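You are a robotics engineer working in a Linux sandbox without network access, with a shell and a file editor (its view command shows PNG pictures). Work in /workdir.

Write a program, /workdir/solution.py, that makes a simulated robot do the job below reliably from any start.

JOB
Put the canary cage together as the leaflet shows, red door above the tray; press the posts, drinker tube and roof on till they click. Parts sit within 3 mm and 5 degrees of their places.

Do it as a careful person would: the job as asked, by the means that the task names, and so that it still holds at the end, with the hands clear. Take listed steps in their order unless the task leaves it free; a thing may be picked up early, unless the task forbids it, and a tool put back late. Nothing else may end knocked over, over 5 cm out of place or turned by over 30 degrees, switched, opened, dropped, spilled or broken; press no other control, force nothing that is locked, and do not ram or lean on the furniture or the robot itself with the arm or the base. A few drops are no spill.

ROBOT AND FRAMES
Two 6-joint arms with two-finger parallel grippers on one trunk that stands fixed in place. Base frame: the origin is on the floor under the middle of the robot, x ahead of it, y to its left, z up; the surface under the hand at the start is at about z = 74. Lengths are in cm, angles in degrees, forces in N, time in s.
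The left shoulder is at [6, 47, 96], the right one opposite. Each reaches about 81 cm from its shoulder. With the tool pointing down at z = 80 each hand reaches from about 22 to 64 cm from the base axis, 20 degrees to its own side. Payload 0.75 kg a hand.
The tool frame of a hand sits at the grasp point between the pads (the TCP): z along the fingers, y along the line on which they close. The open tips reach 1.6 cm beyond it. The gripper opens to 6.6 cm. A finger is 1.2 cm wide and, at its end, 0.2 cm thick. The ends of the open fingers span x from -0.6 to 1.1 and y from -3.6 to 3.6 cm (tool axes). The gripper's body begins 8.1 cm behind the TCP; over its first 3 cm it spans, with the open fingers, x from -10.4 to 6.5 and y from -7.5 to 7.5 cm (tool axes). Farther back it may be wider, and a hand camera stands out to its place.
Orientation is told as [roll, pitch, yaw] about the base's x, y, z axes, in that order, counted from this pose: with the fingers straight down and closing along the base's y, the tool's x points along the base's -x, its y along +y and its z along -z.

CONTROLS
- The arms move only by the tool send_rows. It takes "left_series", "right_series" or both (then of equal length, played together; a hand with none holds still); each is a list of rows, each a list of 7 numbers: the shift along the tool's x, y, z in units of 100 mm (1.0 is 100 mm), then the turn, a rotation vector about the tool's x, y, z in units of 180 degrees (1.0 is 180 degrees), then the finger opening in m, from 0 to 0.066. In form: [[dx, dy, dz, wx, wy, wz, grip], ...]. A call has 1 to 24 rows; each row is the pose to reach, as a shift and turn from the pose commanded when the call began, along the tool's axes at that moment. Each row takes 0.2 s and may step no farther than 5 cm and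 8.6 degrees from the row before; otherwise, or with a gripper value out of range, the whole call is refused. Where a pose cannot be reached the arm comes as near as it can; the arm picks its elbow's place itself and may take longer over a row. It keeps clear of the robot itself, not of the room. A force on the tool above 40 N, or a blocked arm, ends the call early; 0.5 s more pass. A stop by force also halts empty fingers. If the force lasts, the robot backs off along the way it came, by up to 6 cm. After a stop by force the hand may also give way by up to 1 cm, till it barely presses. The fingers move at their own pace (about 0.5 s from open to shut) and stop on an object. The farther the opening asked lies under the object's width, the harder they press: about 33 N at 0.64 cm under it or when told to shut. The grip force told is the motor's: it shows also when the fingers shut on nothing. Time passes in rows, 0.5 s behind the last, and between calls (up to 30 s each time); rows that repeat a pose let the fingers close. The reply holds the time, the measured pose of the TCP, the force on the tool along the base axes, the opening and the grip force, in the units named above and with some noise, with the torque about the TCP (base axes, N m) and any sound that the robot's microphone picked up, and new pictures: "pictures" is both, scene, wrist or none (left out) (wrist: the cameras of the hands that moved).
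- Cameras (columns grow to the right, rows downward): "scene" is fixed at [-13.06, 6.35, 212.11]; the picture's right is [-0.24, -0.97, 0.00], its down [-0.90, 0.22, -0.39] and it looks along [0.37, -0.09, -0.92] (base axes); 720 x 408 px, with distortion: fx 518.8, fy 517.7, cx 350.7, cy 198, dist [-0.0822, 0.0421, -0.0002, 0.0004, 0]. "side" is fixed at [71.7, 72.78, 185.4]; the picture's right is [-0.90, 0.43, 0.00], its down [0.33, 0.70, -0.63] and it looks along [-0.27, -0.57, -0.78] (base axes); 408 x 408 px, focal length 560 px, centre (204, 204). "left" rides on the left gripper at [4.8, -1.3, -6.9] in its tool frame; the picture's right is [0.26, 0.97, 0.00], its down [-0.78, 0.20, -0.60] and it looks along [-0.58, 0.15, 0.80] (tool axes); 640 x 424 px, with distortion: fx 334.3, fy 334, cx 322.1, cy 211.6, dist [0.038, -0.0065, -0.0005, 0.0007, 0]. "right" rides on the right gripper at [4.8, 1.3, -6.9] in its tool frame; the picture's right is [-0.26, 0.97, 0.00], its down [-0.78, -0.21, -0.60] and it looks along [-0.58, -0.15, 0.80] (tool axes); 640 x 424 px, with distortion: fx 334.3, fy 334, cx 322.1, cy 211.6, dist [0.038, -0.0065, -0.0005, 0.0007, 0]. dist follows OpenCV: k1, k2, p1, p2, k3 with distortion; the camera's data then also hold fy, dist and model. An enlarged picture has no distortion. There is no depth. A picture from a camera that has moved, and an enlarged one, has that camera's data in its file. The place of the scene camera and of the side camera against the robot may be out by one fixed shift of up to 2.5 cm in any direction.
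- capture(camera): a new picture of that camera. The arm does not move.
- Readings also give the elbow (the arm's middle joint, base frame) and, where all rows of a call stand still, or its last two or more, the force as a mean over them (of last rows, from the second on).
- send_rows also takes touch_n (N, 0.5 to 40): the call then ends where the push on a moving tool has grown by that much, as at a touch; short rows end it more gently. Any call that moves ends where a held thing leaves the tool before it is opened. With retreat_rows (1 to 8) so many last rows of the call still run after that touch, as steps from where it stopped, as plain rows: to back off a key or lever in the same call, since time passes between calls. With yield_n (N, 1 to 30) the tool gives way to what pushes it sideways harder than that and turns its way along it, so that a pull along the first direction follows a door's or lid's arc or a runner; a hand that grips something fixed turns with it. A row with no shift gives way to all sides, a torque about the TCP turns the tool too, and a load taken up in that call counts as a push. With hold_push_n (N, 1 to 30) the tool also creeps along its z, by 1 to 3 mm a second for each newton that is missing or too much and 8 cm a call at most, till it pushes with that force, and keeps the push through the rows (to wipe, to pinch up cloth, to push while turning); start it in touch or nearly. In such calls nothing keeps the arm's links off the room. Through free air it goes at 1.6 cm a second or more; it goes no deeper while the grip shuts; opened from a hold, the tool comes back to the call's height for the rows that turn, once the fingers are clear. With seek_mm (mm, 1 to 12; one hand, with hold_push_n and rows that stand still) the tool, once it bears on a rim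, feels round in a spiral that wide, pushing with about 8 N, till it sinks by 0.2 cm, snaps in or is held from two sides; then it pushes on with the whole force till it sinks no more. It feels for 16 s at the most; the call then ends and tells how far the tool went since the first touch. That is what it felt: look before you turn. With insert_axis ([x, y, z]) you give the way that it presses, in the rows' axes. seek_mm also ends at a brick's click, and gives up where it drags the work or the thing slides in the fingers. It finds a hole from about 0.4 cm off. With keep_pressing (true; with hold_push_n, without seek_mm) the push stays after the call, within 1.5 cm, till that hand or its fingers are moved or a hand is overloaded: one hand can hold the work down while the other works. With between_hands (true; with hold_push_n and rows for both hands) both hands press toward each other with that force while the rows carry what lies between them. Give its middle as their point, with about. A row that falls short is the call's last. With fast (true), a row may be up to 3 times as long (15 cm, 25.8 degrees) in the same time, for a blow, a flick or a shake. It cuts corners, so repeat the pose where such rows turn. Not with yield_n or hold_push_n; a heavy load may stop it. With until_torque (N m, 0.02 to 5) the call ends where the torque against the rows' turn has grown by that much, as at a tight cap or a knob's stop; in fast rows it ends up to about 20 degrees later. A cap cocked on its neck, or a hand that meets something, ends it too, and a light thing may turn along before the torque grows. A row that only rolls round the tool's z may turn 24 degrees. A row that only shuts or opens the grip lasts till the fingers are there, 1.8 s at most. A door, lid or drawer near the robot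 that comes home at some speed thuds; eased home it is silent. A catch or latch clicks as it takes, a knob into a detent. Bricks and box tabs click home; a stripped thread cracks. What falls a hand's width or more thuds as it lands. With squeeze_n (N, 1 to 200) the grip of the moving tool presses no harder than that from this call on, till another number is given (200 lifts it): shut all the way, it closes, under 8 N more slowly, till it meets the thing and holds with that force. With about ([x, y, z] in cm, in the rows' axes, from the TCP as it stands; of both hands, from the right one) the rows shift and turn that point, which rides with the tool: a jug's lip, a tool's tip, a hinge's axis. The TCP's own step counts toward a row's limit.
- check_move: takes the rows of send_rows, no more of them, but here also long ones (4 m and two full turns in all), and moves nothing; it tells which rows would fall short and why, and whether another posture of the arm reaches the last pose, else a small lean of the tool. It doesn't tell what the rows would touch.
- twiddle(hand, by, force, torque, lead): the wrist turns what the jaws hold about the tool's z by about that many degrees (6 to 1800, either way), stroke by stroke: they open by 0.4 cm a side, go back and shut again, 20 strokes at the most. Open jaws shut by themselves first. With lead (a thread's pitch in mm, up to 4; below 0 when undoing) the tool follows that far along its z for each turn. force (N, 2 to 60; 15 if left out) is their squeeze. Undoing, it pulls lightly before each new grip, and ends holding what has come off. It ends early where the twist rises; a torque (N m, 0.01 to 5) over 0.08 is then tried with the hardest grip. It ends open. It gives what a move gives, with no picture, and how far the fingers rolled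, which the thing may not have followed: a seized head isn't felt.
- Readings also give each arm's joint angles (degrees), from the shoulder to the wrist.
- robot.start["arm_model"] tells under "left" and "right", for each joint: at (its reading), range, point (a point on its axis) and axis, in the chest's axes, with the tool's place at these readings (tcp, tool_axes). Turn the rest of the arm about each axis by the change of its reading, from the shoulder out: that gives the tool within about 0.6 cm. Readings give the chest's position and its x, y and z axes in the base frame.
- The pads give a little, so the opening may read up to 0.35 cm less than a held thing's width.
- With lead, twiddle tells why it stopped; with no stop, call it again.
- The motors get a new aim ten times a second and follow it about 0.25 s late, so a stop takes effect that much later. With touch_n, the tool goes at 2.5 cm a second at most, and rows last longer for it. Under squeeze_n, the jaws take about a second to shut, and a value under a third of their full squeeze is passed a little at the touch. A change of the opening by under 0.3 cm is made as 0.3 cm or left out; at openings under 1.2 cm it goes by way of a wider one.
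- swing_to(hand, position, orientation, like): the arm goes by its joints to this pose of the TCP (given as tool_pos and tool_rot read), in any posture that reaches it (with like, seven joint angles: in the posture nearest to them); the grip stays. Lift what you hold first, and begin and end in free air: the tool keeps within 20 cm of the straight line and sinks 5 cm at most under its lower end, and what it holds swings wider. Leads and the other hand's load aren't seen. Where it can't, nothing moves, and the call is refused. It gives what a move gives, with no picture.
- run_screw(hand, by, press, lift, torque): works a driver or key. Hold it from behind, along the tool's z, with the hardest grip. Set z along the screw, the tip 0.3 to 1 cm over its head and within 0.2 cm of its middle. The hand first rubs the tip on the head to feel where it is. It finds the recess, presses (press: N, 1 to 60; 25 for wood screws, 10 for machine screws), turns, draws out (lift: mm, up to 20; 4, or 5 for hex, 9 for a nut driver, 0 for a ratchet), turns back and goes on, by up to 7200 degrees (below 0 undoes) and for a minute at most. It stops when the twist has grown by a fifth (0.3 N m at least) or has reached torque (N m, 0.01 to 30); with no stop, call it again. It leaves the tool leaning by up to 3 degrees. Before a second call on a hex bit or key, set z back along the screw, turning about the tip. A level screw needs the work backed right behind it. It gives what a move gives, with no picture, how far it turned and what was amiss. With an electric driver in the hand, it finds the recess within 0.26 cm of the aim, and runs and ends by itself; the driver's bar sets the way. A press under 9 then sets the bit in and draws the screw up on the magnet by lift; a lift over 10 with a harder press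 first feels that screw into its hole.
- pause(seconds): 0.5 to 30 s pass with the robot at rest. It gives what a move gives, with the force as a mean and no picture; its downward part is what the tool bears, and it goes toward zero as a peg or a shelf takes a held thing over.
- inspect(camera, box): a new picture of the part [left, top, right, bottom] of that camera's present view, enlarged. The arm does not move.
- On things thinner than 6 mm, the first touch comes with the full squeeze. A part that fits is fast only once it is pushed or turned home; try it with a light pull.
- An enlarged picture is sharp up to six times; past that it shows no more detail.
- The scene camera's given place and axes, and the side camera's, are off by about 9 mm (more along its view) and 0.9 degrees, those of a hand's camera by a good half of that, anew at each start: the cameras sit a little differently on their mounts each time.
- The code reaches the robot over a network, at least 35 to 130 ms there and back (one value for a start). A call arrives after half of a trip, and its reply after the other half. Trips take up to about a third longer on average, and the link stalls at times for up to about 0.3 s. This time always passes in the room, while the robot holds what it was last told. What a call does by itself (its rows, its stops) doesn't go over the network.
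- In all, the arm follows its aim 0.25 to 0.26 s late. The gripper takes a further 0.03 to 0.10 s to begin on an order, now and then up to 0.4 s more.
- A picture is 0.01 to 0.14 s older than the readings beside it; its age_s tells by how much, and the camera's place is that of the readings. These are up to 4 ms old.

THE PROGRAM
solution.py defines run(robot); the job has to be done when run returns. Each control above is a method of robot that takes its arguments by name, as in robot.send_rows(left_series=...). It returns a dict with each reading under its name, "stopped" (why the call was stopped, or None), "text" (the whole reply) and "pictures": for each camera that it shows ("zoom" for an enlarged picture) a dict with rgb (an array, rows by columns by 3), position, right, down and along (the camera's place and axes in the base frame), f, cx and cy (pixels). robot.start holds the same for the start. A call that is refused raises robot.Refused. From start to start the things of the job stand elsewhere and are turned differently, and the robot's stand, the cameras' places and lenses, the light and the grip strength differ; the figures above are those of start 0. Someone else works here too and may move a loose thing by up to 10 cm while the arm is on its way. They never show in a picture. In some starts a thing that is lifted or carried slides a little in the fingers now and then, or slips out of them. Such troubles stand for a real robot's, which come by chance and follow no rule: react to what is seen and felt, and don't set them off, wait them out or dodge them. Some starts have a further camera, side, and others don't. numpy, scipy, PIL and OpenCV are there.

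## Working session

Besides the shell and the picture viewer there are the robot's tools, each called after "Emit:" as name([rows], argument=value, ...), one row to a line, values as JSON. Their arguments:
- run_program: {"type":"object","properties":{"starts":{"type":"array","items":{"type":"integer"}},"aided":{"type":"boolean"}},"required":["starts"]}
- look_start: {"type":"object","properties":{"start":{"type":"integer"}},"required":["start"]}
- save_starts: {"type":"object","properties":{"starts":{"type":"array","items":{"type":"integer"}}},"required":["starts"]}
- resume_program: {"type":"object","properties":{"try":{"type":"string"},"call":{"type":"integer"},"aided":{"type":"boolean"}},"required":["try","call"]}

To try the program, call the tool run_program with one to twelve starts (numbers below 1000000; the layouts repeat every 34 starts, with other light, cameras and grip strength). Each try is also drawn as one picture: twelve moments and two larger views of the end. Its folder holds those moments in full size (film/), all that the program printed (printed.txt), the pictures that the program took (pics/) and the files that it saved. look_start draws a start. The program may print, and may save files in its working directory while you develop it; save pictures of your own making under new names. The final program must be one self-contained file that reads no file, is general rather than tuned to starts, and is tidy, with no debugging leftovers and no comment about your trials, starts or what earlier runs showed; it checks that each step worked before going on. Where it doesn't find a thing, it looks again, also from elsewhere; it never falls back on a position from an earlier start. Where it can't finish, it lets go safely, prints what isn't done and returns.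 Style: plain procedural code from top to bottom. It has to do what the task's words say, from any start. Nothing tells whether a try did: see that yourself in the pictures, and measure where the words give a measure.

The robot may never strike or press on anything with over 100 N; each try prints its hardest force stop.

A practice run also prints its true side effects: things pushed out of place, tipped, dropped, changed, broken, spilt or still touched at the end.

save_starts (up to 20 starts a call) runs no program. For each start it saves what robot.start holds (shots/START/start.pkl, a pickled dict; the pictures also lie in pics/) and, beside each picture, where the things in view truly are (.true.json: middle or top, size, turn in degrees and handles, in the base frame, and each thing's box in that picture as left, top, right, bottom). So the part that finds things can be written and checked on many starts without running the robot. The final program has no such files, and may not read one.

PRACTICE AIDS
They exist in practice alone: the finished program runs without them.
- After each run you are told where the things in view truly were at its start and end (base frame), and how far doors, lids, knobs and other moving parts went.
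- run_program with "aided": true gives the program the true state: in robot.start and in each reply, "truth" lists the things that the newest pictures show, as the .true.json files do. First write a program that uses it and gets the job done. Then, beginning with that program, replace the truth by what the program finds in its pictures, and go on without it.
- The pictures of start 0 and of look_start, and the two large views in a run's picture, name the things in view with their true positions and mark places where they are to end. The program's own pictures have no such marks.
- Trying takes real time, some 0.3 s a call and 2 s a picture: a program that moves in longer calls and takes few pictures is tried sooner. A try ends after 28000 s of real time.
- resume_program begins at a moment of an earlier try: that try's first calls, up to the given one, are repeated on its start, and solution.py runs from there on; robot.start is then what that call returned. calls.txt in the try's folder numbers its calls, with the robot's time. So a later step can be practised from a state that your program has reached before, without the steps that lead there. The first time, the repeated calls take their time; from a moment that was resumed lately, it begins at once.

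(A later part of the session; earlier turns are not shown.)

```bash
cd /workdir/dev; cat src/h_survey.py
```

```text
# ---------------------------------------------------------------- finding things on the table

CELL, UNSEEN = 0.4, -0.25
PLAN = np.stack(np.meshgrid(np.arange(0, 104, CELL), np.arange(-88, 80, CELL), TABLE, indexing="ij"), -1)[:, :, 0]
MAIN = {"base": GREEN, "roof": GREEN, "post rack": GREEN, "panel rack": WHITE, "tray": WHITE, "grille": WHITE,
        "feeder": YELLOW, "foot": BLUE, "tube": PALE, "perch rack": PINE, "cuttlebone": WHITE, "post": GREEN,
        "clip panel": WHITE, "door panel": WHITE, "end panel": WHITE, "perch": PINE}
TWO_WAY = ("roof", "post rack", "grille", "cuttlebone", "post", "perch")


def cells_of(points):
    return np.round((points[:, :2] - PLAN[0, 0, :2]) / CELL).astype(int)


def loose(names):
    return [name for name in names if name in things and things[name]["shape"] and things[name]["parent"] is None]


def lying(kind, *turns):
    """Poses in which a part rests on the table over the origin, one for each turn."""
    corners = SHAPES[kind]["corners"]
    spots = [apply(pose, corners) for pose in turns]
    return [shift(*-(s.min(0) + s.max(0))[:2] / 2, -s[:, 2].min()) @ pose for s, pose in zip(spots, turns)]


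@lru_cache(maxsize=None)
def rests_of(kind):
    upright, sides = turn("x", 0), [turn("x", 90), turn("x", -90), turn("y", 90), turn("y", -90), turn("x", 180)]
    return lying(kind, *{"tube": [sides[0], upright, sides[4]], "cuttlebone": [upright, sides[0]], "post": sides[:1],
                         "clip panel": sides[:1], "door panel": sides[:1], "end panel": sides[:1]}.get(kind, [upright]))


@lru_cache(maxsize=None)
def filled(rack, names):
    parts = [moved(post_solids() if rack == "post rack" else SHAPES[kind_of(name)]["solids"], RACKED[rack][name]) for name in names]
    unseen = [moved(SHAPES[kind_of(name)]["unseen"], RACKED[rack][name]) for name in names]
    return make_shape(SHAPES[rack]["solids"] + sum(parts, []), 0.5, sum(unseen, []))


def left_in(rack):
    return tuple(name for name in RACKED.get(rack, ()) if name not in things or things[name]["parent"] == rack)


def look_of(kind):
    """The shape by which a thing is first found: a rack with its parts in it."""
    return filled(kind, left_in(kind)) if kind in RACKED else SHAPES[kind]


def table_view(pics, colour, without):
    """One camera's pictures laid on the table's plane: how well each cell suits a thing of a colour, and its surround."""
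    eye = pose_of(pics[0]["camera"])
    rays = apply(inv(eye), PLAN)
    bodies = [(shape.get("whole", shape), pose) for shape, pose in bodies_from(eye, without)]
    met = first_hit(bodies, rays[::2, ::2].reshape(-1, 3))[1].reshape(rays[::2, ::2].shape[:2])
    hidden = cv2.dilate(np.kron((met >= 0) & ((met != WOOD) | (colour == PINE)), np.ones((2, 2), "u1")), np.ones((3, 3)))
    inner, outer = np.full(hidden.shape, UNSEEN, "f4"), np.full(hidden.shape, 0.2, "f4")
    for pic in pics:
        pixels = project(pic, rays)
        shown = (hidden == 0) & (rays[..., 2] > 1) & (pixels > 0).all(2) & (pixels < pic["size"] - 1).all(2)
        if shown.any():
            blur = 0.3 * CELL * pic["f"][0] / np.median(rays[..., 2][shown])
            own, wood = (sample(cv2.GaussianBlur(pic["tints"][c], (0, 0), blur), pixels)[shown] for c in (colour, WOOD))
            inner[shown], outer[shown] = 2 * own - 1, 0.8 * wood + 0.2 - 1.6 * own
    return inner, outer


def outline(shape, middle, pose, colour, spot, half):
    """The cells round middle that the shape's solids of one colour cover as seen from spot, and those next to them."""
    masks = np.zeros((2, 2 * half + 1, 2 * half + 1), "u1")
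    solids, points = shape["whole"]["solids"], apply(pose, shape["whole"]["corners"]) + middle
    flat = spot[:2] + (points[:, :2] - spot[:2]) * (spot[2] - TABLE) / np.maximum(spot[2] - points[:, 2:], 2)
    cells = np.round(((flat - middle[:2]) / CELL + half)[:, ::-1] * 8).astype("i4")
    first = 0
    for k, part in enumerate(solids):
        own = part["colour"] == (WOOD if colour == PINE else colour) and k < len(shape["solids"])
        corners, first = cells[first:first + len(part["points"])], first + len(part["points"])
        cv2.fillConvexPoly(masks[int(own)], cv2.convexHull(corners), 255, cv2.LINE_AA, 3)
    rest, inside = masks.astype("f4") / 255
    inside = inside ** 3
    return inside, (cv2.dilate(inside, np.ones((9, 9))) - cv2.dilate(inside, np.ones((3, 3)))) * (1 - 0.7 * rest)


def search(pics, name, near=None, within=0.0):
    """Poses on the table at which a thing might show in one camera's pictures, the best first.

    Near a given point they differ in their turn; else they lie at different places."""
    kind, spot = kind_of(name), pose_of(pics[0]["camera"])[:3, 3]
    shape, colour = look_of(kind), MAIN[kind]
    views = table_view(pics, colour, family_of(name))
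    size = int(2 * radius_of(shape) / CELL) | 1
    zone = (PLAN[..., 0] > 10) & (PLAN[..., 0] < 72) if near is None else norm(PLAN[..., :2] - near[:2], axis=2) < within
    zone &= cv2.blur((views[0] > 0).astype("f4"), (size, size)) > 0.03
    zone &= cv2.blur((views[1] > 0.6).astype("f4"), (size + 12, size + 12)) > 0.15
    rests = rests_of(kind) if name in things else rests_of(kind)[:1]
    side, found = 40 if spot[2] > TABLE + 80 else 20, []
    for i, j, rest in itertools.product(range(0, PLAN.shape[0], side), range(0, PLAN.shape[1], side), rests):
        cells = np.argwhere(zone[i:i + side, j:j + side]) + (i, j)
        if not len(cells):
            continue
        (top, left), (bottom, right) = cells.min(0), cells.max(0) + 1
        middle, corners = PLAN[(top + bottom - 1) // 2, (left + right - 1) // 2], apply(rest, shape["corners"])
        grow = (spot[2] - TABLE) / max(spot[2] - TABLE - corners[:, 2].max(), 8)
        half = int((norm(corners[:, :2], axis=1).max() * grow + norm(middle[:2] - spot[:2]) * (grow - 1)) / CELL) + 6
        maps = [np.pad(view, half)[top:bottom + 2 * half, left:right + 2 * half] for view in views]
        for yaw in range(0, 180 if kind in TWO_WAY else 360, 6 if kind == "panel rack" else 10 if size > 25 else 20):
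            pose = turn("z", yaw) @ rest
            kernels = outline(shape, middle, pose, colour, spot, half)
            inside = cv2.matchTemplate(maps[0], kernels[0] / (kernels[0].sum() + 1e-6), cv2.TM_CCORR)
            if inside.max() < (-0.9 if size > 25 else -0.5):
                break
            if inside.max() < -0.15:
                continue
            around = cv2.matchTemplate(maps[1], kernels[1] / (kernels[1].sum() + 1e-6), cv2.TM_CCORR)
            score = np.where(zone[top:bottom, left:right], np.minimum(inside, around) * 0.6 + (inside + around) * 0.2, -1)
            a, b = np.unravel_index(score.argmax(), score.shape)
            found.append((score[a, b], shift(*PLAN[top + a, left + b]) @ pose))
    best = []
    for _, pose in sorted(found, key=lambda option: -option[0]):
        if len(best) < 5 and all(gap(pose, other)[0] > 6 or near is not None and gap(pose, other)[1] > 35 for other in best):
            best.append(pose)
    return best


def likeliest(pic, name, candidates):
    """Fits each candidate pose in a picture. Gives the fit with most to show for it, and its share of edges found."""
    eye, shape = pose_of(pic["camera"]), look_of(kind_of(name))
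    others, fits = bodies_from(eye, family_of(name)), [(-np.inf, None, 0.0)]
    for pose in candidates:
        upright = frame(pose[:3, :3].T, middle_of(shape))
        cov = spread((0.5, 0.5, 0.3), (1, 1, 5 if radius_of(shape) > 5 else 12), upright)
        found, _, share, length = best_fit(pic, shape, inv(eye) @ pose, cov, others)
        fits.append(((share - 0.3) * np.sqrt(length), eye @ found, share))
    return max(fits, key=lambda fit: fit[0])[1:]


def put_on_table(pic, name, found):
    """Starts anew with a thing that a picture shows at about this pose, resting on the table."""
    kind = kind_of(name)
    rest = max(rests_of(kind), key=lambda rest: rest[2, :3] @ found[2, :3])
    pose = shift(*(found @ inv(rest))[:2, 3], TABLE) @ turn("z", yaw_of(found @ inv(rest))) @ rest
    add_thing(name, look_of(kind), None, pose, spread((4, 4, 0.04), (0.15, 0.15, 15), inv(rest)))
    for part in left_in(name):
        forget(part)
    sight(pic, name, 0.2, found)
    things[name]["shape"] = SHAPES[kind]
    for part in left_in(name):
        slack = ((0.3, 0.05, 0.04), (1.5, 0.2, 0.2)) if "panel" in name else ((0.08, 0.08, 0.04), (0.5, 0.5, 1))
        add_thing(part, SHAPES[kind_of(part)], name, RACKED[name][part], spread(*slack))


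def spot(pics, name, near=None, within=0.0):
    """Seeks a thing in the pictures that a camera has just taken, and checks the likely places in enlarged ones."""
    camera, shape, finds = pics[0]["camera"].split()[0], look_of(kind_of(name)), []
    for place in search(pics, name, near, within)[:1 if near is not None else 4]:
        focus = apply(place, middle_of(shape))
        pic = take_picture(camera, focus, radius_of(shape) + 3)
        found, share = likeliest(pic, name, [place] + search([pic], name, focus, 3.0))
        finds.append((share, len(finds), pic, found))
        if share > 0.5:
            break
    log("spot", camera, name, [round(float(f[0]), 2) for f in finds])
    if not finds or max(finds)[0] < 0.33:
        return False
    put_on_table(max(finds)[2], name, max(finds)[3])
    return True


def overview():
    """Pictures of the whole table from the scene camera, with the free arms drawn back."""
    for hand in HANDS:
        if arms[hand]["holds"] is None:
            park(hand, 105)
    return [take_picture("scene"), *(take_picture("scene", (42, y, TABLE), 32) for y in (-35, 20))]


def forget(name):
    if name in things:
        things[name]["shape"] = None


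def find(name, pics=None):
    """Finds a thing anywhere on the table: from above, and else with the hands' cameras, place by place."""
    before = pose_of(name)[:3, 3] if name in things else None
    forget(name)
    if spot(pics or overview(), name):
        return
    places = [(x, y, TABLE) for x in (20, 42) for y in (-50, -25, 0, 25, 45)]
    for place in places if before is None else [before] + sorted(places, key=lambda place: norm(place - before)):
        hand = min(HANDS, key=lambda hand: norm(SHOULDER[hand] - place) + 100 * (arms[hand]["holds"] is not None))
        views = viewpoints(hand, np.array(place), 14, room_for(hand), (50, 65))
        path = next(filter(None, (find_path(hand, q, room_for(hand)) for _, q in views[:5])), None)
        if path:
            run_path(hand, path)
            if spot([take_picture(hand)], name, np.array(place), 22):
                return
    raise Trouble(f"the {kind_of(name)} was not found")


def map_table(pics):
    """Notes how far each cell lies inside the table's edge, and points over whatever else stands at its back and sides."""
    inner, outer = table_view(pics, BLACK, ())
    top = cv2.morphologyEx((outer > 0.7).astype("u1"), cv2.MORPH_OPEN, np.ones((7, 7)))
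    _, labels, sizes, _ = cv2.connectedComponentsWithStats(top)
    cells = np.argwhere((labels > 0) & (sizes[labels, 4] > 0.3 * sizes[1:, 4].max()))
    cells = np.vstack([cells, *(cells_of(apply(pose_of(name), things[name]["shape"]["corners"])) for name in loose(things))])
    top = cv2.fillConvexPoly(np.zeros_like(top), cv2.convexHull(cells[:, ::-1].astype("i4")), 1)
    state.table = cv2.distanceTransform(top, cv2.DIST_L2, 5) * CELL
    strange = cv2.morphologyEx(((outer < 0.5) & (inner != UNSEEN)).astype("u1"), cv2.MORPH_OPEN, np.ones((11, 11)))
    strange &= (PLAN[..., 0] > 58) | (np.abs(PLAN[..., 1]) > 70) & (PLAN[..., 0] > 20)
    rim = (strange > cv2.erode(strange, np.ones((9, 9)))) & (PLAN[..., 0] < 85)
    state.clutter = np.vstack([PLAN[::4, ::4][rim[::4, ::4]] + (0, 0, z) for z in range(1, 28, 2)])


def survey():
    pics = overview()
    names = ["base", "roof", "post rack", "tray", "panel rack", "grille", "feeder 1", "feeder 2", "foot", "perch rack",
             "tube", "cuttlebone"]
    missing = [name for name in names if not spot(pics, name)]
    map_table(pics)
    return missing


def calibrate(hand):
    """Looks at the base from several postures, which tells how the arm's joints and its camera are off."""
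    focus, slot = apply(pose_of("base"), (0, 0, 3)), arms[hand]["offset slot"]
    views = [q for _, q in viewpoints(hand, focus, 12, room_for(hand), (35, 55, 75), 20)]
    good = 0
    while views and good < 3:
        left = [np.trace(cov_after(hand, ["base"], focus, 12, q)[slot, slot]) * (1 + 0.05 * effort(joints_now(hand), q)) for q in views]
        path = find_path(hand, views.pop(int(np.argmin(left))), room_for(hand))
        if path:
            run_path(hand, path)
            good += bool(sight(take_picture(hand, focus, 13), "base"))
    if not good:
        raise Trouble(f"the {hand} hand's camera does not find the base")
```

```bash
cd /workdir/dev; cat src/i_plan.py
```

```text
# ---------------------------------------------------------------- where the parts go, and how they can be held

CLIP_SEAT, DOOR_SEAT = shift(0, 6, 4.6) @ turn("z", 180), shift(0, -6, 4.6)
SEATS = {"grille": [shift(z=2.6)], "tray": [shift(0, -2.4, 0.34)], "clip panel": [CLIP_SEAT], "door panel": [DOOR_SEAT],
         "post": [shift(x, y, 4.6) for x in (-10, 10) for y in (-6, 6)],
         "end panel": [shift(10 * s, 0, 4.6) @ turn("z", 90 * s) for s in (-1, 1)],
         "perch": [shift(x, 0, 11.6) for x in (-4.5, 4.5)], "cuttlebone": [CLIP_SEAT @ shift(0, 0.8, 8.2)],
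         "foot": [DOOR_SEAT @ shift(7.17, -1.85, 2.1)], "tube": [shift(z=3.4)],
         "feeder": [shift(11.45 * s, 0, 5.9) @ turn("z", 90 * s) for s in (-1, 1)], "roof": [shift(z=18.7)]}

# The ways by which a part may come to its seat, as poses against the seat; it is let go at the last.
PANEL_WAY = [[shift(z=16.2), shift(z=8), shift()]]
LEANING = shift(z=-3.5) @ turn("x", -8) @ shift(z=3.5)
CORNERED = [shift(8.9 - inset, 5.1 - inset, z) @ turn("y", 5) @ turn("x", -8.5) @ shift(-8.9, -5.1)
            for inset, z in ((0.8, 3.4), (0.52, 2.7), (-0.6, 0.05))]
WAYS = {"base": [[shift(z=2.5), shift()]], "post": [[shift(z=3.2), shift()]], "roof": [[shift(z=3), shift()]],
        "grille": [[turn("z", flip) @ step @ turn("z", flip) for step in (*CORNERED, shift())] for flip in (0, 180)],
        "tray": [[shift(0, -14, 2), shift(0, -13.2, 0.1), shift(y=-8.2)]],
        "clip panel": PANEL_WAY, "door panel": PANEL_WAY, "end panel": PANEL_WAY,
        "perch": [[shift(z=9.5) @ turn("z", a), shift(z=3.5) @ turn("z", a), shift(z=2.5), shift(z=0.4)] for a in (-32, 32)],
        "cuttlebone": [[shift(0, 2.5, 10.5) @ LEANING, shift(0, 1, 3.5) @ LEANING, shift(z=3) @ LEANING, shift(z=0.9) @ LEANING]],
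        "foot": [[shift(0, -3.5, 1.5), shift(z=1.5), shift()]], "feeder": [[shift(0, -2.3, 1.7), shift(z=1.7), shift()]],
        "tube": [[shift(0, -0.8, 3), shift(z=1.5), shift()]]}
TIGHT = 0.12
ASKEW = 0.85  # the width at which the fingers meet a panel that they can only reach at a slant


def twins_of(kind):
    """The turns that leave a part as it is."""
    if kind == "perch":
        return [turn("z", flip) @ turn("y", roll) for flip in (0, 180) for roll in range(-40, 41, 10)]
    step = {"post": 90, "tube": 15, "grille": 180, "roof": 180, "end panel": 180, "cuttlebone": 180}.get(kind, 360)
    return [turn("z", angle) for angle in range(0, 360, step)]


def pinches(point, yaw, width, most, cost=0.0, pose=np.eye(4), backs=(0.3, 0.9)):
    """Grasps on a point that close along the y axis turned by yaw, from above or tilted by up to most degrees."""
    return [(pose @ shift(*point) @ turn("z", yaw) @ DOWN @ turn("y", tilt) @ turn("z", flip) @ shift(-0.15, 0, -back),
             width, cost + 0.5 * back + 0.004 * abs(tilt))
            for tilt in range(-most, most + 1, 15) for flip in (0, 180) for back in backs]


def all_pinches(kind):
    if kind == "base":
        return sum([pinches((x, 6.3 * s, 4.2), 0, 2.2, 30, 0.2 * abs(x), backs=(0.7,)) for s in (-1, 1) for x in (-5, 0, 5)]
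                   + [pinches((10.2 * s, 0, 4.2), 90, 2.4, 30, 1.5, backs=(0.7,)) for s in (-1, 1)], [])
    if kind == "tray":
        return pinches((0, -6.45, 1), 90, 2.4, 75) + sum([pinches((8.15 * s, y, 0.8), 90, 0.3, 60, 1 - 0.2 * y, backs=(1.1,)) for s in (-1, 1) for y in (-1.5, 0.5)], []) \
            + pinches((0, -5.1, 1.3), 0, 0.6, 45, 1, shift(2.8)) + pinches((0, -5.1, 1.3), 0, 0.6, 45, 1, shift(-2.8))
    if kind == "post":
        return sum([pinches((0, 0, z), yaw, 2.5 if yaw % 90 else 1.8, 105, 0.05 * z + 3 * bool(yaw % 90), backs=(0.2,))
                    for z in (4, 7, 10, 12.6) for yaw in (0, 45, 90, 135)], [])
    if "panel" in kind:
        half = 5.5 if kind == "end panel" else 9.5
        square = sum([pinches((x, 0, 13.3), 0, 0.4, 75, 0.35 * abs(x), backs=(0.3,)) for x in np.linspace(2 - half, half - 2, 5)], [])
        return square + [(pose @ turn("x", skew), ASKEW, cost + 4 + abs(skew) / 4) for pose, _, cost in square
                         for skew in (-34, -27, -20, -12, 12, 20, 27, 34) if kind != "end panel"]
    if kind == "perch":
        return sum([pinches((0, y, 0), 90, 1.2, 60, 0.3 * abs(y), turn("y", roll)) for y in (-2, 0, 2) for roll in range(-30, 31, 15)], [])
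    if kind == "cuttlebone":
        return sum([pinches((0, 0, z), 90, 3.1, 105, 0.2 * z) + pinches((0, 0, z), 0, 1, 105, 0.2 * z) for z in (0.5, 1.8)], [])
    if kind == "foot":
        return sum([pinches((0, 0, 2), yaw, 3, 90, abs(yaw - 90) / 30, backs=(0.5, 1.05)) for yaw in range(0, 180, 10)], [])
    if kind == "feeder":
        return sum([pinches((0, -0.4, z), 90, 4.4, 90, 0.1 * z) for z in (2, 3)], []) + pinches((0, -1.87, 3.3), 0, 0.25, 60, 1) \
            + sum([pinches((2.07 * s, -0.4, 3.3), 90, 0.25, 45, 1.5) for s in (-1, 1)], [])
    if kind == "tube":
        return sum([pinches((0, 0, 3.6), yaw, 2.78, 120, backs=(0.5, 1.0)) for yaw in range(0, 180, 15)], [])
    return pinches((0, 0, 1.4), 90, 0.56, 75) if kind == "grille" else pinches((0, 0, 6.25), 0, 1.26, 75)


def hand_gap(pose, width, points):
    """The least gap (cm, up to 1) between points and a hand at a pose; the body is given a wider berth."""
    shape, local = hand_shape(round(width, 1)), apply(inv(pose), points)
    local = local[((local > shape["corners"].min(0) - 1.5) & (local < shape["corners"].max(0) + 1.5)).all(1)]
    return min(1.0, (outside(shape, local).min(1) - BERTH).min()) if len(local) else 1.0


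@lru_cache(maxsize=None)
def grasps_of(kind):
    """The holds on a part: each is a cost, the tool's pose in the part's frame and the width between the pads."""
    return [(cost, pose, width) for pose, width, cost in all_pinches(kind)
            if min(hand_gap(pose, width + more, SHAPES[kind]["fine"]) for more in (0.3, 1.2)) > 0 or width == ASKEW]


def close_room(hand, spot, name, planned=False):
    """What is in the way of an arm that moves a part, with closely set points near spot. The other arm will make room."""
    without = family_of(name)
    clouds = [apply(pose_of(other), thing["shape"]["fine"]) for other, thing in things.items()
              if thing["shape"] and other not in without and norm(pose_of(other)[:3, 3] - spot) < 45]
    if holder_of(name) == OTHER[hand] and not planned:
        clouds.append(apply(pose_of(OTHER[hand]), hand_shape(round(arms[OTHER[hand]]["width"], 1))["fine"]))
    fine = np.vstack([*clouds, state.clutter])
    return {**room_for(hand, without, alone=True), "fine": fine[norm(fine - spot, axis=1) < 34], "known": {},
            "load": SHAPES[kind_of(name)]["corners"], "tight": -0.1 if holder_of(name) == hand else TIGHT}


def way_cost(hand, poses, width, room):
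    """What it costs in closeness to things that the arm stands at these poses of its tool; infinite where it can't."""
    least = 1.0
    for pose in poses:
        key = round(width, 1), np.round(pose * 50).astype(int).tobytes()
        if key not in room["known"]:
            tips = apply(pose, hand_shape(round(width, 1))["corners"][:16])
            free = min(floor_gap(tips), hand_gap(pose, width, room["fine"]))
            q = joints_for(hand, pose) if free > room["tight"] else None
            room["known"][key] = -1 if q is None else min(free, clearance(hand, q, room, width, fingers=False) - 0.7)
        least = min(least, room["known"][key])
        if least <= room["tight"]:
            return np.inf
    return 4 * max(0.6 - least, 0)


def way_strain(hand, poses):
    """The worst strain along poses of the tool (the last axis but two runs along the way)."""
    q = solve_joints(hand, poses)
    jump = np.abs(np.diff(q, axis=-2)).max((-1, -2))
    return np.where(jump < 70, strain(hand, q).max(-1), np.inf)


def way_off(hand, tool, width, room):
    """The best place for an open hand to come from to a grasp, or go to after it, with its cost."""
    offs = [tool @ shift(z=-4.5), shift(z=3.5) @ tool @ shift(z=-1.5), shift(z=5) @ tool]
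    costs = []
    for off in offs:
        costs.append(0.7 * len(costs) + way_cost(hand, [blend(tool, off, 0.5), off], width, room)
                     + 0.3 * way_strain(hand, np.array([tool, off])))
        if costs[-1] < 1:
            break
    return min(costs), offs[int(np.argmin(costs))]


def lift_of(name, pose):
    """Where a part goes first when it is taken up: straight up, and out from under the deck."""
    kind = kind_of(name)
    under = DECK_EDGE + 1.5 - apply(pose, SHAPES[kind]["corners"])[:, 0].min()
    if ("panel" in kind or kind == "post") and pose[2, 2] > 0.9:
        return pose @ shift(z=3.2)
    return shift(max(under, 0), 0, 2 if under > 0 else 3.5 if kind == "cuttlebone" else 2.5) @ pose


def stop_cost(hand, name, pose, grasp, width, room):
    """What it costs to take a part up, or put it down, at a pose."""
    cost = way_cost(hand, [pose @ grasp], width + 1.2, room)
    cost += cost < np.inf and way_cost(hand, [lift_of(name, pose) @ grasp], width, room)
    return cost + (cost < np.inf and way_off(hand, pose @ grasp, width + 1.2, room)[0])


def route_cost(hand, route, grasp, width, room):
    if floor_gap(apply(route[0], room["load"])) < 0.5:
        return np.inf
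    cost = way_cost(hand, [route[-1] @ grasp], width + 0.7, room)
    cost += cost < np.inf and way_cost(hand, route[:-1] @ grasp, width, room)
    return cost + (cost < np.inf and way_off(hand, route[-1] @ grasp, width + 0.7, room)[0])


def holds_on(hand, name):
    """The grasps that a hand has or can get on a part where it is, each as (cost, pose in the part's frame, width)."""
    parent, pose = things[name]["parent"], pose_of(name)
    if parent in HANDS:
        return [(0.0, inv(things[name]["pose"]), arms[hand]["span"])] if parent == hand else []
    costs, poses, widths = (np.array(column) for column in zip(*grasps_of(kind_of(name))))
    costs = costs + way_strain(hand, np.stack([pose @ poses, lift_of(name, pose) @ poses], 1))
    costs[(widths == ASKEW) & (costs[widths != ASKEW].min() < 1.5)] = np.inf
    room = close_room(hand, pose[:3, 3], name)
    holds = [(costs[k] + stop_cost(hand, name, pose, poses[k], widths[k], room), poses[k], widths[k])
             for k in np.nonzero(costs < np.inf)[0]]
    return sorted([hold for hold in holds if hold[0] < np.inf], key=lambda hold: hold[0])


def routes_to(kind, seat):
    """For each way to a seat and each twin of the part, the part's poses along it."""
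    return np.array([[seat @ step @ twin for step in way] for way in WAYS[kind] for twin in twins_of(kind)])


def seatings(hand, name, routes, holds, count=1):
    """The best pairs of a hold and a route (in the room's frame), each as (cost, hold, number of the route)."""
    if not holds:
        return []
    table = way_strain(hand, routes[:, None] @ np.array([hold[1] for hold in holds])[:, None]) + [hold[0] for hold in holds]
    room, found = close_room(hand, routes[0, -1, :3, 3], name, True), {}
    for r, k in zip(*np.unravel_index(np.argsort(table, axis=None), table.shape)):
        bound = sorted(option[0] for option in found.values())[count - 1] if len(found) >= count else np.inf
        if table[r, k] >= bound:
            break
        cost = table[r, k] + route_cost(hand, routes[r], *holds[k][1:], room)
        if cost < found.get(k, [np.inf])[0]:
            found[k] = cost, holds[k], r
    return sorted(found.values(), key=lambda option: option[0])[:count]


def bare_spots(name):
    """Points on the table that are clear of all things but this one, and of the room that has to stay free."""
    spots = PLAN[55:140:5, 55:350:5].reshape(-1, 3)
    near = room_for(None, family_of(name), alone=True)["tree"].query(spots)[0]
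    near = np.minimum(near, cKDTree(state.keep_free).query(spots)[0] - 4)
    size = radius_of(SHAPES[kind_of(name)])
    return spots[(near > size + 2) & (state.table[tuple(cells_of(spots).T)] > 0.7 * size + 2)]


def stops_for(name, aloft):
    """Poses in which a part can wait for a new grasp: on the table, or in the air between the hands."""
    kind, now = kind_of(name), pose_of(name)
    if aloft:
        leans = [turn("x", a) for a in (-30, 0, 30)] + [turn("y", a) for a in (-45, 45)] + [turn("x", 90), turn("y", 90)]
        spots, poses = [(x, y, z) for x in (28, 38) for y in (-10, 0, 10) for z in (102, 108)], leans
        poses = [pose @ shift(*-middle_of(SHAPES[kind])) for pose in poses]
    else:
        spots = bare_spots(name)
        spots = some_of(spots[np.argsort(norm(spots - (35, 0, TABLE), axis=1))], 45)
        if kind == "feeder" and set(state.seated) == {"grille", "tray"}:
            spots += list(apply(pose_of("grille"), [(x, 0, 0.3) for x in (-4.5, 4.5)]))
        poses = sorted([rests_of(kind)[0] @ twin for twin in twins_of(kind)], key=lambda pose: -pose[2, :3] @ now[2, :3])[:1]
    return np.array([shift(*spot) @ turn("z", yaw) @ pose for spot in spots for yaw in range(0, 360, 20) for pose in poses]).reshape(-1, 4, 4)


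def hands_apart(old, new):
    """For two lists of holds on one part: the gaps (cm, up to 1) between the two hands, both a little open."""
    clouds = [apply(pose, hand_shape(round(width + 1.2, 1))["fine"]) for _, pose, width in new]
    return np.array([[hand_gap(pose, width + 0.8, cloud) for cloud in clouds] for _, pose, width in old])


def pass_cost(stop, giver, old, taker, new, name, rooms):
    """What it costs to pass a part from one grasp to another at a stop."""
    cost, spot = 0.0, stop[:3, 3].round(-1)
    for hand, (_, grasp, width), (_, facing, span) in ((giver, old, new), (taker, new, old)):
        if (hand, *spot) not in rooms:
            rooms[(hand, *spot)] = close_room(hand, spot, name, True)
        room = rooms[(hand, *spot)]
        if stop[2, 3] < TABLE + 10:
            cost += stop_cost(hand, name, stop, grasp, width, room)
        else:
            q, load = solve_joints(hand, stop @ grasp), apply(inv(grasp), SHAPES[kind_of(name)]["cloud"])
            bodies = arm_bodies(OTHER[hand], solve_joints(OTHER[hand], stop @ facing), span + 0.8)
            limbs = np.vstack([apply(pose, shape["cloud"]) for shape, pose in bodies[1:]])
            if not clearance(hand, q, {**room, "points": np.vstack([room["points"], limbs])}, width, load) > 2.5:
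                return np.inf
            room = {**room, "known": {}, "fine": np.vstack([room["fine"], apply(bodies[0][1], bodies[0][0]["fine"])])}
            cost += way_off(hand, stop @ grasp, width + 1.0, room)[0]
        if cost == np.inf:
            break
    return cost


def some_of(items, count):
    """The first third of so many items, and the rest spread over what remains."""
    rest = range(count // 3, len(items))
    return list(items[:count // 3]) + [items[k] for k in rest[::len(rest) // (count - count // 3) + 1]]


def plan_relay(name, holds, routes, aloft):
    """The best stop between a hold that a hand can get and one that suits the routes; without routes, any will do."""
    stops, rooms, options = stops_for(name, aloft), {}, []
    if not len(stops) or not any(holds.values()):
        return {"cost": np.inf}

    def usable(some):
        return [hold for hold in some if apply(stops[0] @ hold[1], hand_shape(round(hold[2] + 1.2, 1))["corners"])[:, 2].min() > TABLE + TIGHT]

    def table(hand, some):
        tools = stops[:, None] @ np.array([hold[1] for hold in some])
        after = tools @ shift(z=-4.5) if aloft else shift(z=3) @ tools
        return way_strain(hand, np.stack([tools, after], 2)) + [hold[0] for hold in some]

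    every = usable(sorted([hold for hold in grasps_of(kind_of(name)) if hold[2] != ASKEW], key=lambda hold: hold[0]))
    olds = {hand: some_of(usable(holds[hand]), 75) for hand in HANDS}
    news = {hand: some_of(every if routes is None else [(cost, *hold[1:]) for cost, hold, _ in seatings(hand, name, routes, every, 90)], 75)
            for hand in HANDS}
    tables = [{hand: table(hand, some[hand]) for hand in HANDS if some[hand]} for some in (olds, news)]
    far = norm(stops[:, :3, 3] - pose_of(name)[:3, 3], axis=1)[:, None] / 40
    for giver, taker in itertools.product(*tables):
        a, b = tables[0][giver], tables[1][taker]
        if aloft and giver != taker:
            apart = hands_apart(olds[giver], news[taker])
            i, j = np.nonzero(apart > 0.5)
            total = a[:, i] + b[:, j] + far + 4 * (1 - apart[i, j])
            options += [(total[s, k], s, giver, i[k], taker, j[k]) for s in range(len(stops)) for k in np.argsort(total[s])[:2]]
        elif not aloft:
            options += [(a[s, i] + b[s, j] + far[s, 0], s, giver, i, taker, j)
                        for s in range(len(stops)) for i in np.argsort(a[s])[:2] for j in np.argsort(b[s])[:2]]
    best = {"cost": np.inf}
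    for cost, s, giver, i, taker, j in sorted(options)[:1500]:
        if cost + 2.3 >= best["cost"]:
            break
        cost += 2 + pass_cost(stops[s], giver, olds[giver][i], taker, news[taker][j], name, rooms)
        if cost < best["cost"]:
            best = {"cost": cost, "hand": giver, "hold": olds[giver][i], "stop": stops[s], "new hold": news[taker][j]}
    return best


def plan_for(name, routes, direct):
    """How a part gets along one of the routes: straight away, or, if that costs too much, by way of a stop for a new grasp."""
    holds = {hand: holds_on(hand, name) for hand in HANDS}
    plans = [{"cost": cost, "hand": hand, "hold": hold, "route": r} for hand in HANDS if routes is not None
             for cost, hold, r in seatings(hand, name, routes, holds[hand])] + [{"cost": np.inf}]
    slender = kind_of(name) in ("post", "perch") or "panel" in name
    if not slender and all(plan["cost"] > direct for plan in plans):
        plans.append(plan_relay(name, holds, routes, False))
    if name != "base" and routes is not None and all(plan["cost"] > direct for plan in plans):
        plans.append(plan_relay(name, holds, routes, True))
    return min(plans, key=lambda plan: plan["cost"])
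```

```bash
cd /workdir/dev; cat src/j_hands.py src/k_sites.py
```

```text
# ---------------------------------------------------------------- taking up, passing on and putting down

def centre_of(name):
    return apply(pose_of(name), middle_of(SHAPES[kind_of(name)]))


def size_of(name):
    return radius_of(SHAPES[kind_of(name)]) + 1.5


def glance(camera, name):
    return sight(take_picture(camera, centre_of(name), size_of(name)), name)


def go_to(hand, pose):
    q = joints_for(hand, pose)
    if q is None:
        raise Trouble(f"a place is out of the {hand} arm's reach")
    travel(hand, q)


def find_again(name, hand):
    """Seeks a thing that isn't where it was: from where the hand stands, and else all over the table."""
    rack = things[name]["parent"]
    if rack in RACKED and not glance(hand, rack):
        name = rack
    near = pose_of(name)[:3, 3]
    forget(name)
    if not spot([take_picture(hand)], name, near, 13):
        find(name)


def approach(hand, name, grasp, width):
    """Brings the open hand before a part and makes sure of where that is. False if the plan no longer fits."""
    pose, room = pose_of(name), close_room(hand, centre_of(name), name)
    opening = next((w for w in (width + 2.2, width + 1.7) if w < 6.6 and way_cost(hand, [pose @ grasp], w, room) < 1), width + 1.2)
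    off = inv(pose) @ way_off(hand, pose @ grasp, opening, room)[1]
    far = blend(grasp, off, 1.8)
    reserve(hand, pose @ np.array([far, grasp]))
    arms[hand]["grip"] = min(opening, 6.6)
    go_to(hand, pose @ (far if way_cost(hand, [pose @ far], opening, room) < 1 else off))
    seen = glance(hand, name)
    if not seen:
        loosen(name, 0.5, 3)
    spots = [(pose_of(name) @ grasp)[:3, 3]]
    axes = np.diag([0.7, 1, 0.7]) @ (pose_of(name) @ grasp)[:3, :3].T
    slide(hand, pose_of(name) @ off)
    movers = [OTHER[hand]] if arms[OTHER[hand]]["holds"] is None else []
    seen = any(measure([name], hand, spots, size_of(name), 0.16, movers, axes, 3)[name]) or seen
    if not seen and holder_of(name) is None:
        find_again(name, hand)
    elif not seen:
        raise Astray(name)
    room = close_room(hand, centre_of(name), name)
    return gap(pose, pose_of(name))[0] < 1.5 and gap(pose, pose_of(name))[1] < 12 and seen \
        and way_cost(hand, [pose_of(name) @ grasp], width + 1.0, {**room, "tight": 0}) < np.inf, off


def grip(hand, name, grasp, width):
    """Shuts the fingers on a part; their pads centre it and turn it to their faces."""
    off = untwist(inv(pose_of(hand)) @ pose_of(name) @ grasp)
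    set_grip(hand, 0, 2, **({"squeeze_n": 12} if width == ASKEW else {}))
    log("grip", hand, name, "width %.2f of %.2f" % (arms[hand]["width"], width), "off", off * [1, 1, 1, 57, 57, 57])
    if not max(width - 0.6, 0.35 * width) < arms[hand]["width"] < width + (0.9 if width == ASKEW else 0.45):
        set_grip(hand, width + 1.2, squeeze_n=200)
        return False
    if width == ASKEW:
        grasp, width = grasp @ turn("x", np.degrees(np.arctan(grasp[1, 2] / grasp[1, 1]))), 0.4
    cov = spread((0.15, 0.06, 0.15), (0.7, 2, 0.7), grasp) + spread(0, (0, 0, 4 * (name in ("foot", "cuttlebone"))))
    put_thing(name, hand, twist(off * [1, 0, 1, 0, 1, 0]) @ inv(grasp), cov)
    arms[hand].update(holds=name, span=width)
    return True


def let_go(hand, name):
    """Opens the fingers and draws the hand back from a part."""
    arm, room = arms[hand], {**close_room(hand, pose_of(hand)[:3, 3], name), "tight": -0.3}
    opening = next((w for w in (arm["span"] + 1.6, arm["span"] + 1.1) if way_cost(hand, [pose_of(hand)], w, room) < 1), arm["span"] + 0.7)
    set_grip(hand, opening, 2)
    arm["holds"] = None
    slide(hand, way_off(hand, pose_of(hand), opening, room)[1], 1.2, free=False)
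    arm["needs"] = []


def pick(hand, name, grasp, width):
    """Takes a part from where it is. False if it has to be planned anew."""
    ready, off = approach(hand, name, grasp, width)
    if not ready:
        return False
    settle(hand, pose_of(name) @ off, 0.25)
    slide(hand, pose_of(name) @ grasp, 1.2)
    settle(hand, pose_of(name) @ grasp, 0.15, tries=2)
    giver, lifted = things[name]["parent"], lift_of(name, pose_of(name)) @ grasp
    if not grip(hand, name, grasp, width):
        slide(hand, pose_of(name) @ off)
        loosen(name, 0.6, 8)
        return False
    if giver in HANDS:
        let_go(giver, name)
    else:
        if giver in things:
            loosen(giver, (0.1, 0.1, 0), (0, 0, 0.4))
        slide(hand, lifted, 0.25 if width == ASKEW else 1.0, free=False)
    if width == ASKEW:
        set_grip(hand, 0, 2, squeeze_n=200)
        loosen(name, 0.2, (1, 6, 1), grasp)
    arms[hand]["needs"] = []
    glance(hand, name)
    return True


def put_down(hand, name, pose):
    """Sets the held part on the table."""
    back = inv(things[name]["pose"])
    reserve(hand, [lift_of(name, pose) @ back, pose @ back])
    go_to(hand, lift_of(name, pose) @ back)
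    slide(hand, shift(z=0.6) @ pose @ back)
    slide(hand, shift(z=-0.25) @ pose @ back, 0.3, free=False)
    rest = max(rests_of(kind_of(name)), key=lambda rest: rest[2, :3] @ pose[2, :3])
    put_thing(name, None, shift(*(pose_of(name) - pose)[:2, 3]) @ pose, spread((0.4, 0.4, 0.04), (0.15, 0.15, 3), inv(rest)))
    let_go(hand, name)
    glance(hand, name)


def fetch(name, routes, against="base"):
    """Gets a part into a hand so that it can go along one of the routes, and gives the hand and that route.

    Without routes, the part is only set aside."""
    stops = 0
    for _ in range(9):
        plan = plan_for(name, None if routes is None else pose_of(against) @ routes,
                        9.0 + 8 * stops + 3 * (holder_of(name) is not None))
        log("plan", name, {k: np.round(v[:3, 3], 1) if k == "stop" else round(float(v[0]), 1) if "hold" in k else v for k, v in plan.items()})
        if plan["cost"] == np.inf:
            raise Trouble(f"the arms can't bring the {kind_of(name)} to its place")
        hand = plan["hand"]
        if holder_of(name) != hand:
            pick(hand, name, *plan["hold"][1:])
        elif "stop" not in plan:
            return hand, routes[plan["route"]]
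        elif plan["stop"][2, 3] < TABLE + 10:
            put_down(hand, name, plan["stop"])
            if routes is None:
                return None
            stops += 1
        else:
            park(OTHER[hand])
            go_to(hand, plan["stop"] @ plan["hold"][1])
            stops += pick(OTHER[hand], name, *plan["new hold"][1:])
    raise Trouble(f"the {kind_of(name)} could not be taken up")


# ---------------------------------------------------------------- where the cage is built

SMALL = ("cuttlebone", "foot", "tube", "feeder 1", "feeder 2")
FLOOR_PLAN = surface_points([box((-11.4, 11.4), (-7.4, 7.4), (0, 1), GREEN)], 1.5)
TRAY_LANE = surface_points([box((-9, 9), (-24.5, -7.4), (0, 1), GREEN)], 1.5)


def plan_of(name):
    """A thing, with all that is on it, as seen from above."""
    return cKDTree(np.vstack([apply(pose_of(kin), things[kin]["shape"]["cloud"]) for kin in family_of(name) if things[kin]["shape"]])[:, :2])


def on_table(points):
    return state.table[tuple(cells_of(points).T)].min() > 0.5


def movable():
    """The small parts on the table that a hand can get at."""
    return [name for name in loose(SMALL) if any(holds_on(hand, name) for hand in HANDS)]


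def site_for_cage():
    """The pose, door towards the robot, at which both arms reach best and least has to be moved out of the way."""
    options, small = [], movable()
    clouds = {name: plan_of(name) for name in loose(things) if name not in ("base", "grille", "tray")}
    for x, y, yaw in itertools.product(range(32, 43, 2), range(-6, 7, 2), (-100, -90, -80)):
        pose = shift(x, y, TABLE) @ turn("z", yaw)
        floor = apply(pose, FLOOR_PLAN)
        cost = ((x - 35) / 3.5) ** 2 + ((y + 1) / 4) ** 2 + ((yaw + 90) / 15) ** 2 + 100 * (not on_table(floor))
        for name, cloud in clouds.items():
            near = cloud.query(floor[:, :2])[0].min()
            if name in small:
                cost += (2.5 if name == "cuttlebone" else 0.7) * (near < 7)
            else:
                cost += 3 * max((3 if name == "post rack" else 2.5) - near, 0) ** 2
        options.append((cost, len(options), pose))
    return min(options)[2]


def pushes(base, spots):
    """Ways for shut fingers to push along the base's y axis, with their leading corner passing through some spots."""
    tools = [turn("z", aside) @ turn("x", tilt) @ DOWN @ turn("z", spin) @ shift(-0.14, 0, -1.6)
             for aside in (-30, 0, 30) for tilt in (0, 20, 30, 40, 60) for spin in (0, 90, 180, 270)]
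    tips = [point for point in hand_shape(0.0)["corners"] if point[2] > 1]
    return np.array([[base @ shift(*spot) @ shift(y=-apply(tool, tips)[:, 1].max()) @ tool for spot in spots] for tool in tools])


def tray_pushes(base, out):
    return pushes(base, [(0, -11 - out, 4.5), (0, -11 - out, 1.3), (0, -9.1, 1.3)])


def best_push(name, ways):
    """The cost, the hand and the way of the best push on a part."""
    best = np.inf, None, None
    for hand in HANDS:
        costs, room = way_strain(hand, ways), {**close_room(hand, ways[0, 1, :3, 3], name), "tight": 0}
        for k in np.argsort(costs):
            if costs[k] < best[0] and (cost := costs[k] + way_cost(hand, ways[k], 0.0, room)) < best[0]:
                best = cost, hand, ways[k]
    return best


def site_for_tray():
    """The pose of the base at which the grille can be laid in and the tray slid in with least ado."""
    now, parts, small = pose_of("base"), loose(("grille", "tray")), movable()
    holds = {(name, hand): holds_on(hand, name) for name in parts for hand in HANDS}
    options = []
    for pose in [now] + [shift(x, y, TABLE) @ turn("z", yaw) for x, y, yaw in
                         itertools.product(range(30, 49, 3), range(-18, 13, 3), range(120, 271, 15))]:
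        cost = 0 if pose is now else 2 + gap(now, pose)[0] / 20 + gap(now, pose)[1] / 200 + abs(wrap(yaw_of(pose) + 90)) / 200
        if on_table(apply(pose, [(0, -13, 0)])) and (pose is now or on_table(apply(pose, FLOOR_PLAN))):
            options.append((cost + min(way_strain(hand, tray_pushes(pose, 8.2)).min() for hand in HANDS), len(options), pose))
    clouds = {name: plan_of(name) for name in loose(things) if name != "base"}
    best, kept = (np.inf, None), {name: thing.copy() for name, thing in things.items()}
    for cost, _, pose in sorted(options):
        if cost > best[0] - 0.5:
            break
        floor, lane = ({name: cloud.query(apply(pose, points)[:, :2])[0].min() for name, cloud in clouds.items()}
                       for points in (FLOOR_PLAN, TRAY_LANE))
        if any(pose is not now and floor[name] < 1.5 or name not in parts and lane[name] < 1.5 for name in clouds if name not in small):
            continue
        things["base"]["pose"] = pose
        for name in small:
            if min(floor[name], lane[name]) < 3:
                cost += 2.5 if name == "cuttlebone" else 0.5
                forget(name)
        cost += best_push("tray", tray_pushes(pose, 8.2))[0]
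        for name in parts:
            routes = pose @ routes_to(name, SEATS[name][0])
            cost += cost < best[0] and min([9] + [found[0] for hand in HANDS for found in seatings(hand, name, routes, holds[name, hand])])
        best = min(best, (cost, pose), key=lambda option: option[0])
        for name, thing in kept.items():
            things[name].update(thing)
    log("tray site cost", best[0])
    if best[1] is None:
        raise Trouble("there is no room to slide the tray in")
    return best[1]


def make_room(points, wide):
    """Sets aside the small parts that stand near some points."""
    for name in movable():
        if plan_of(name).query(points[:, :2])[0].min() < wide:
            fetch(name, None)


def move_base(site):
    if gap(site, pose_of("base"))[0] > 1.5 or gap(site, pose_of("base"))[1] > 6:
        hand, _ = fetch("base", routes_to("base", site), None)
        put_down(hand, "base", site)
```

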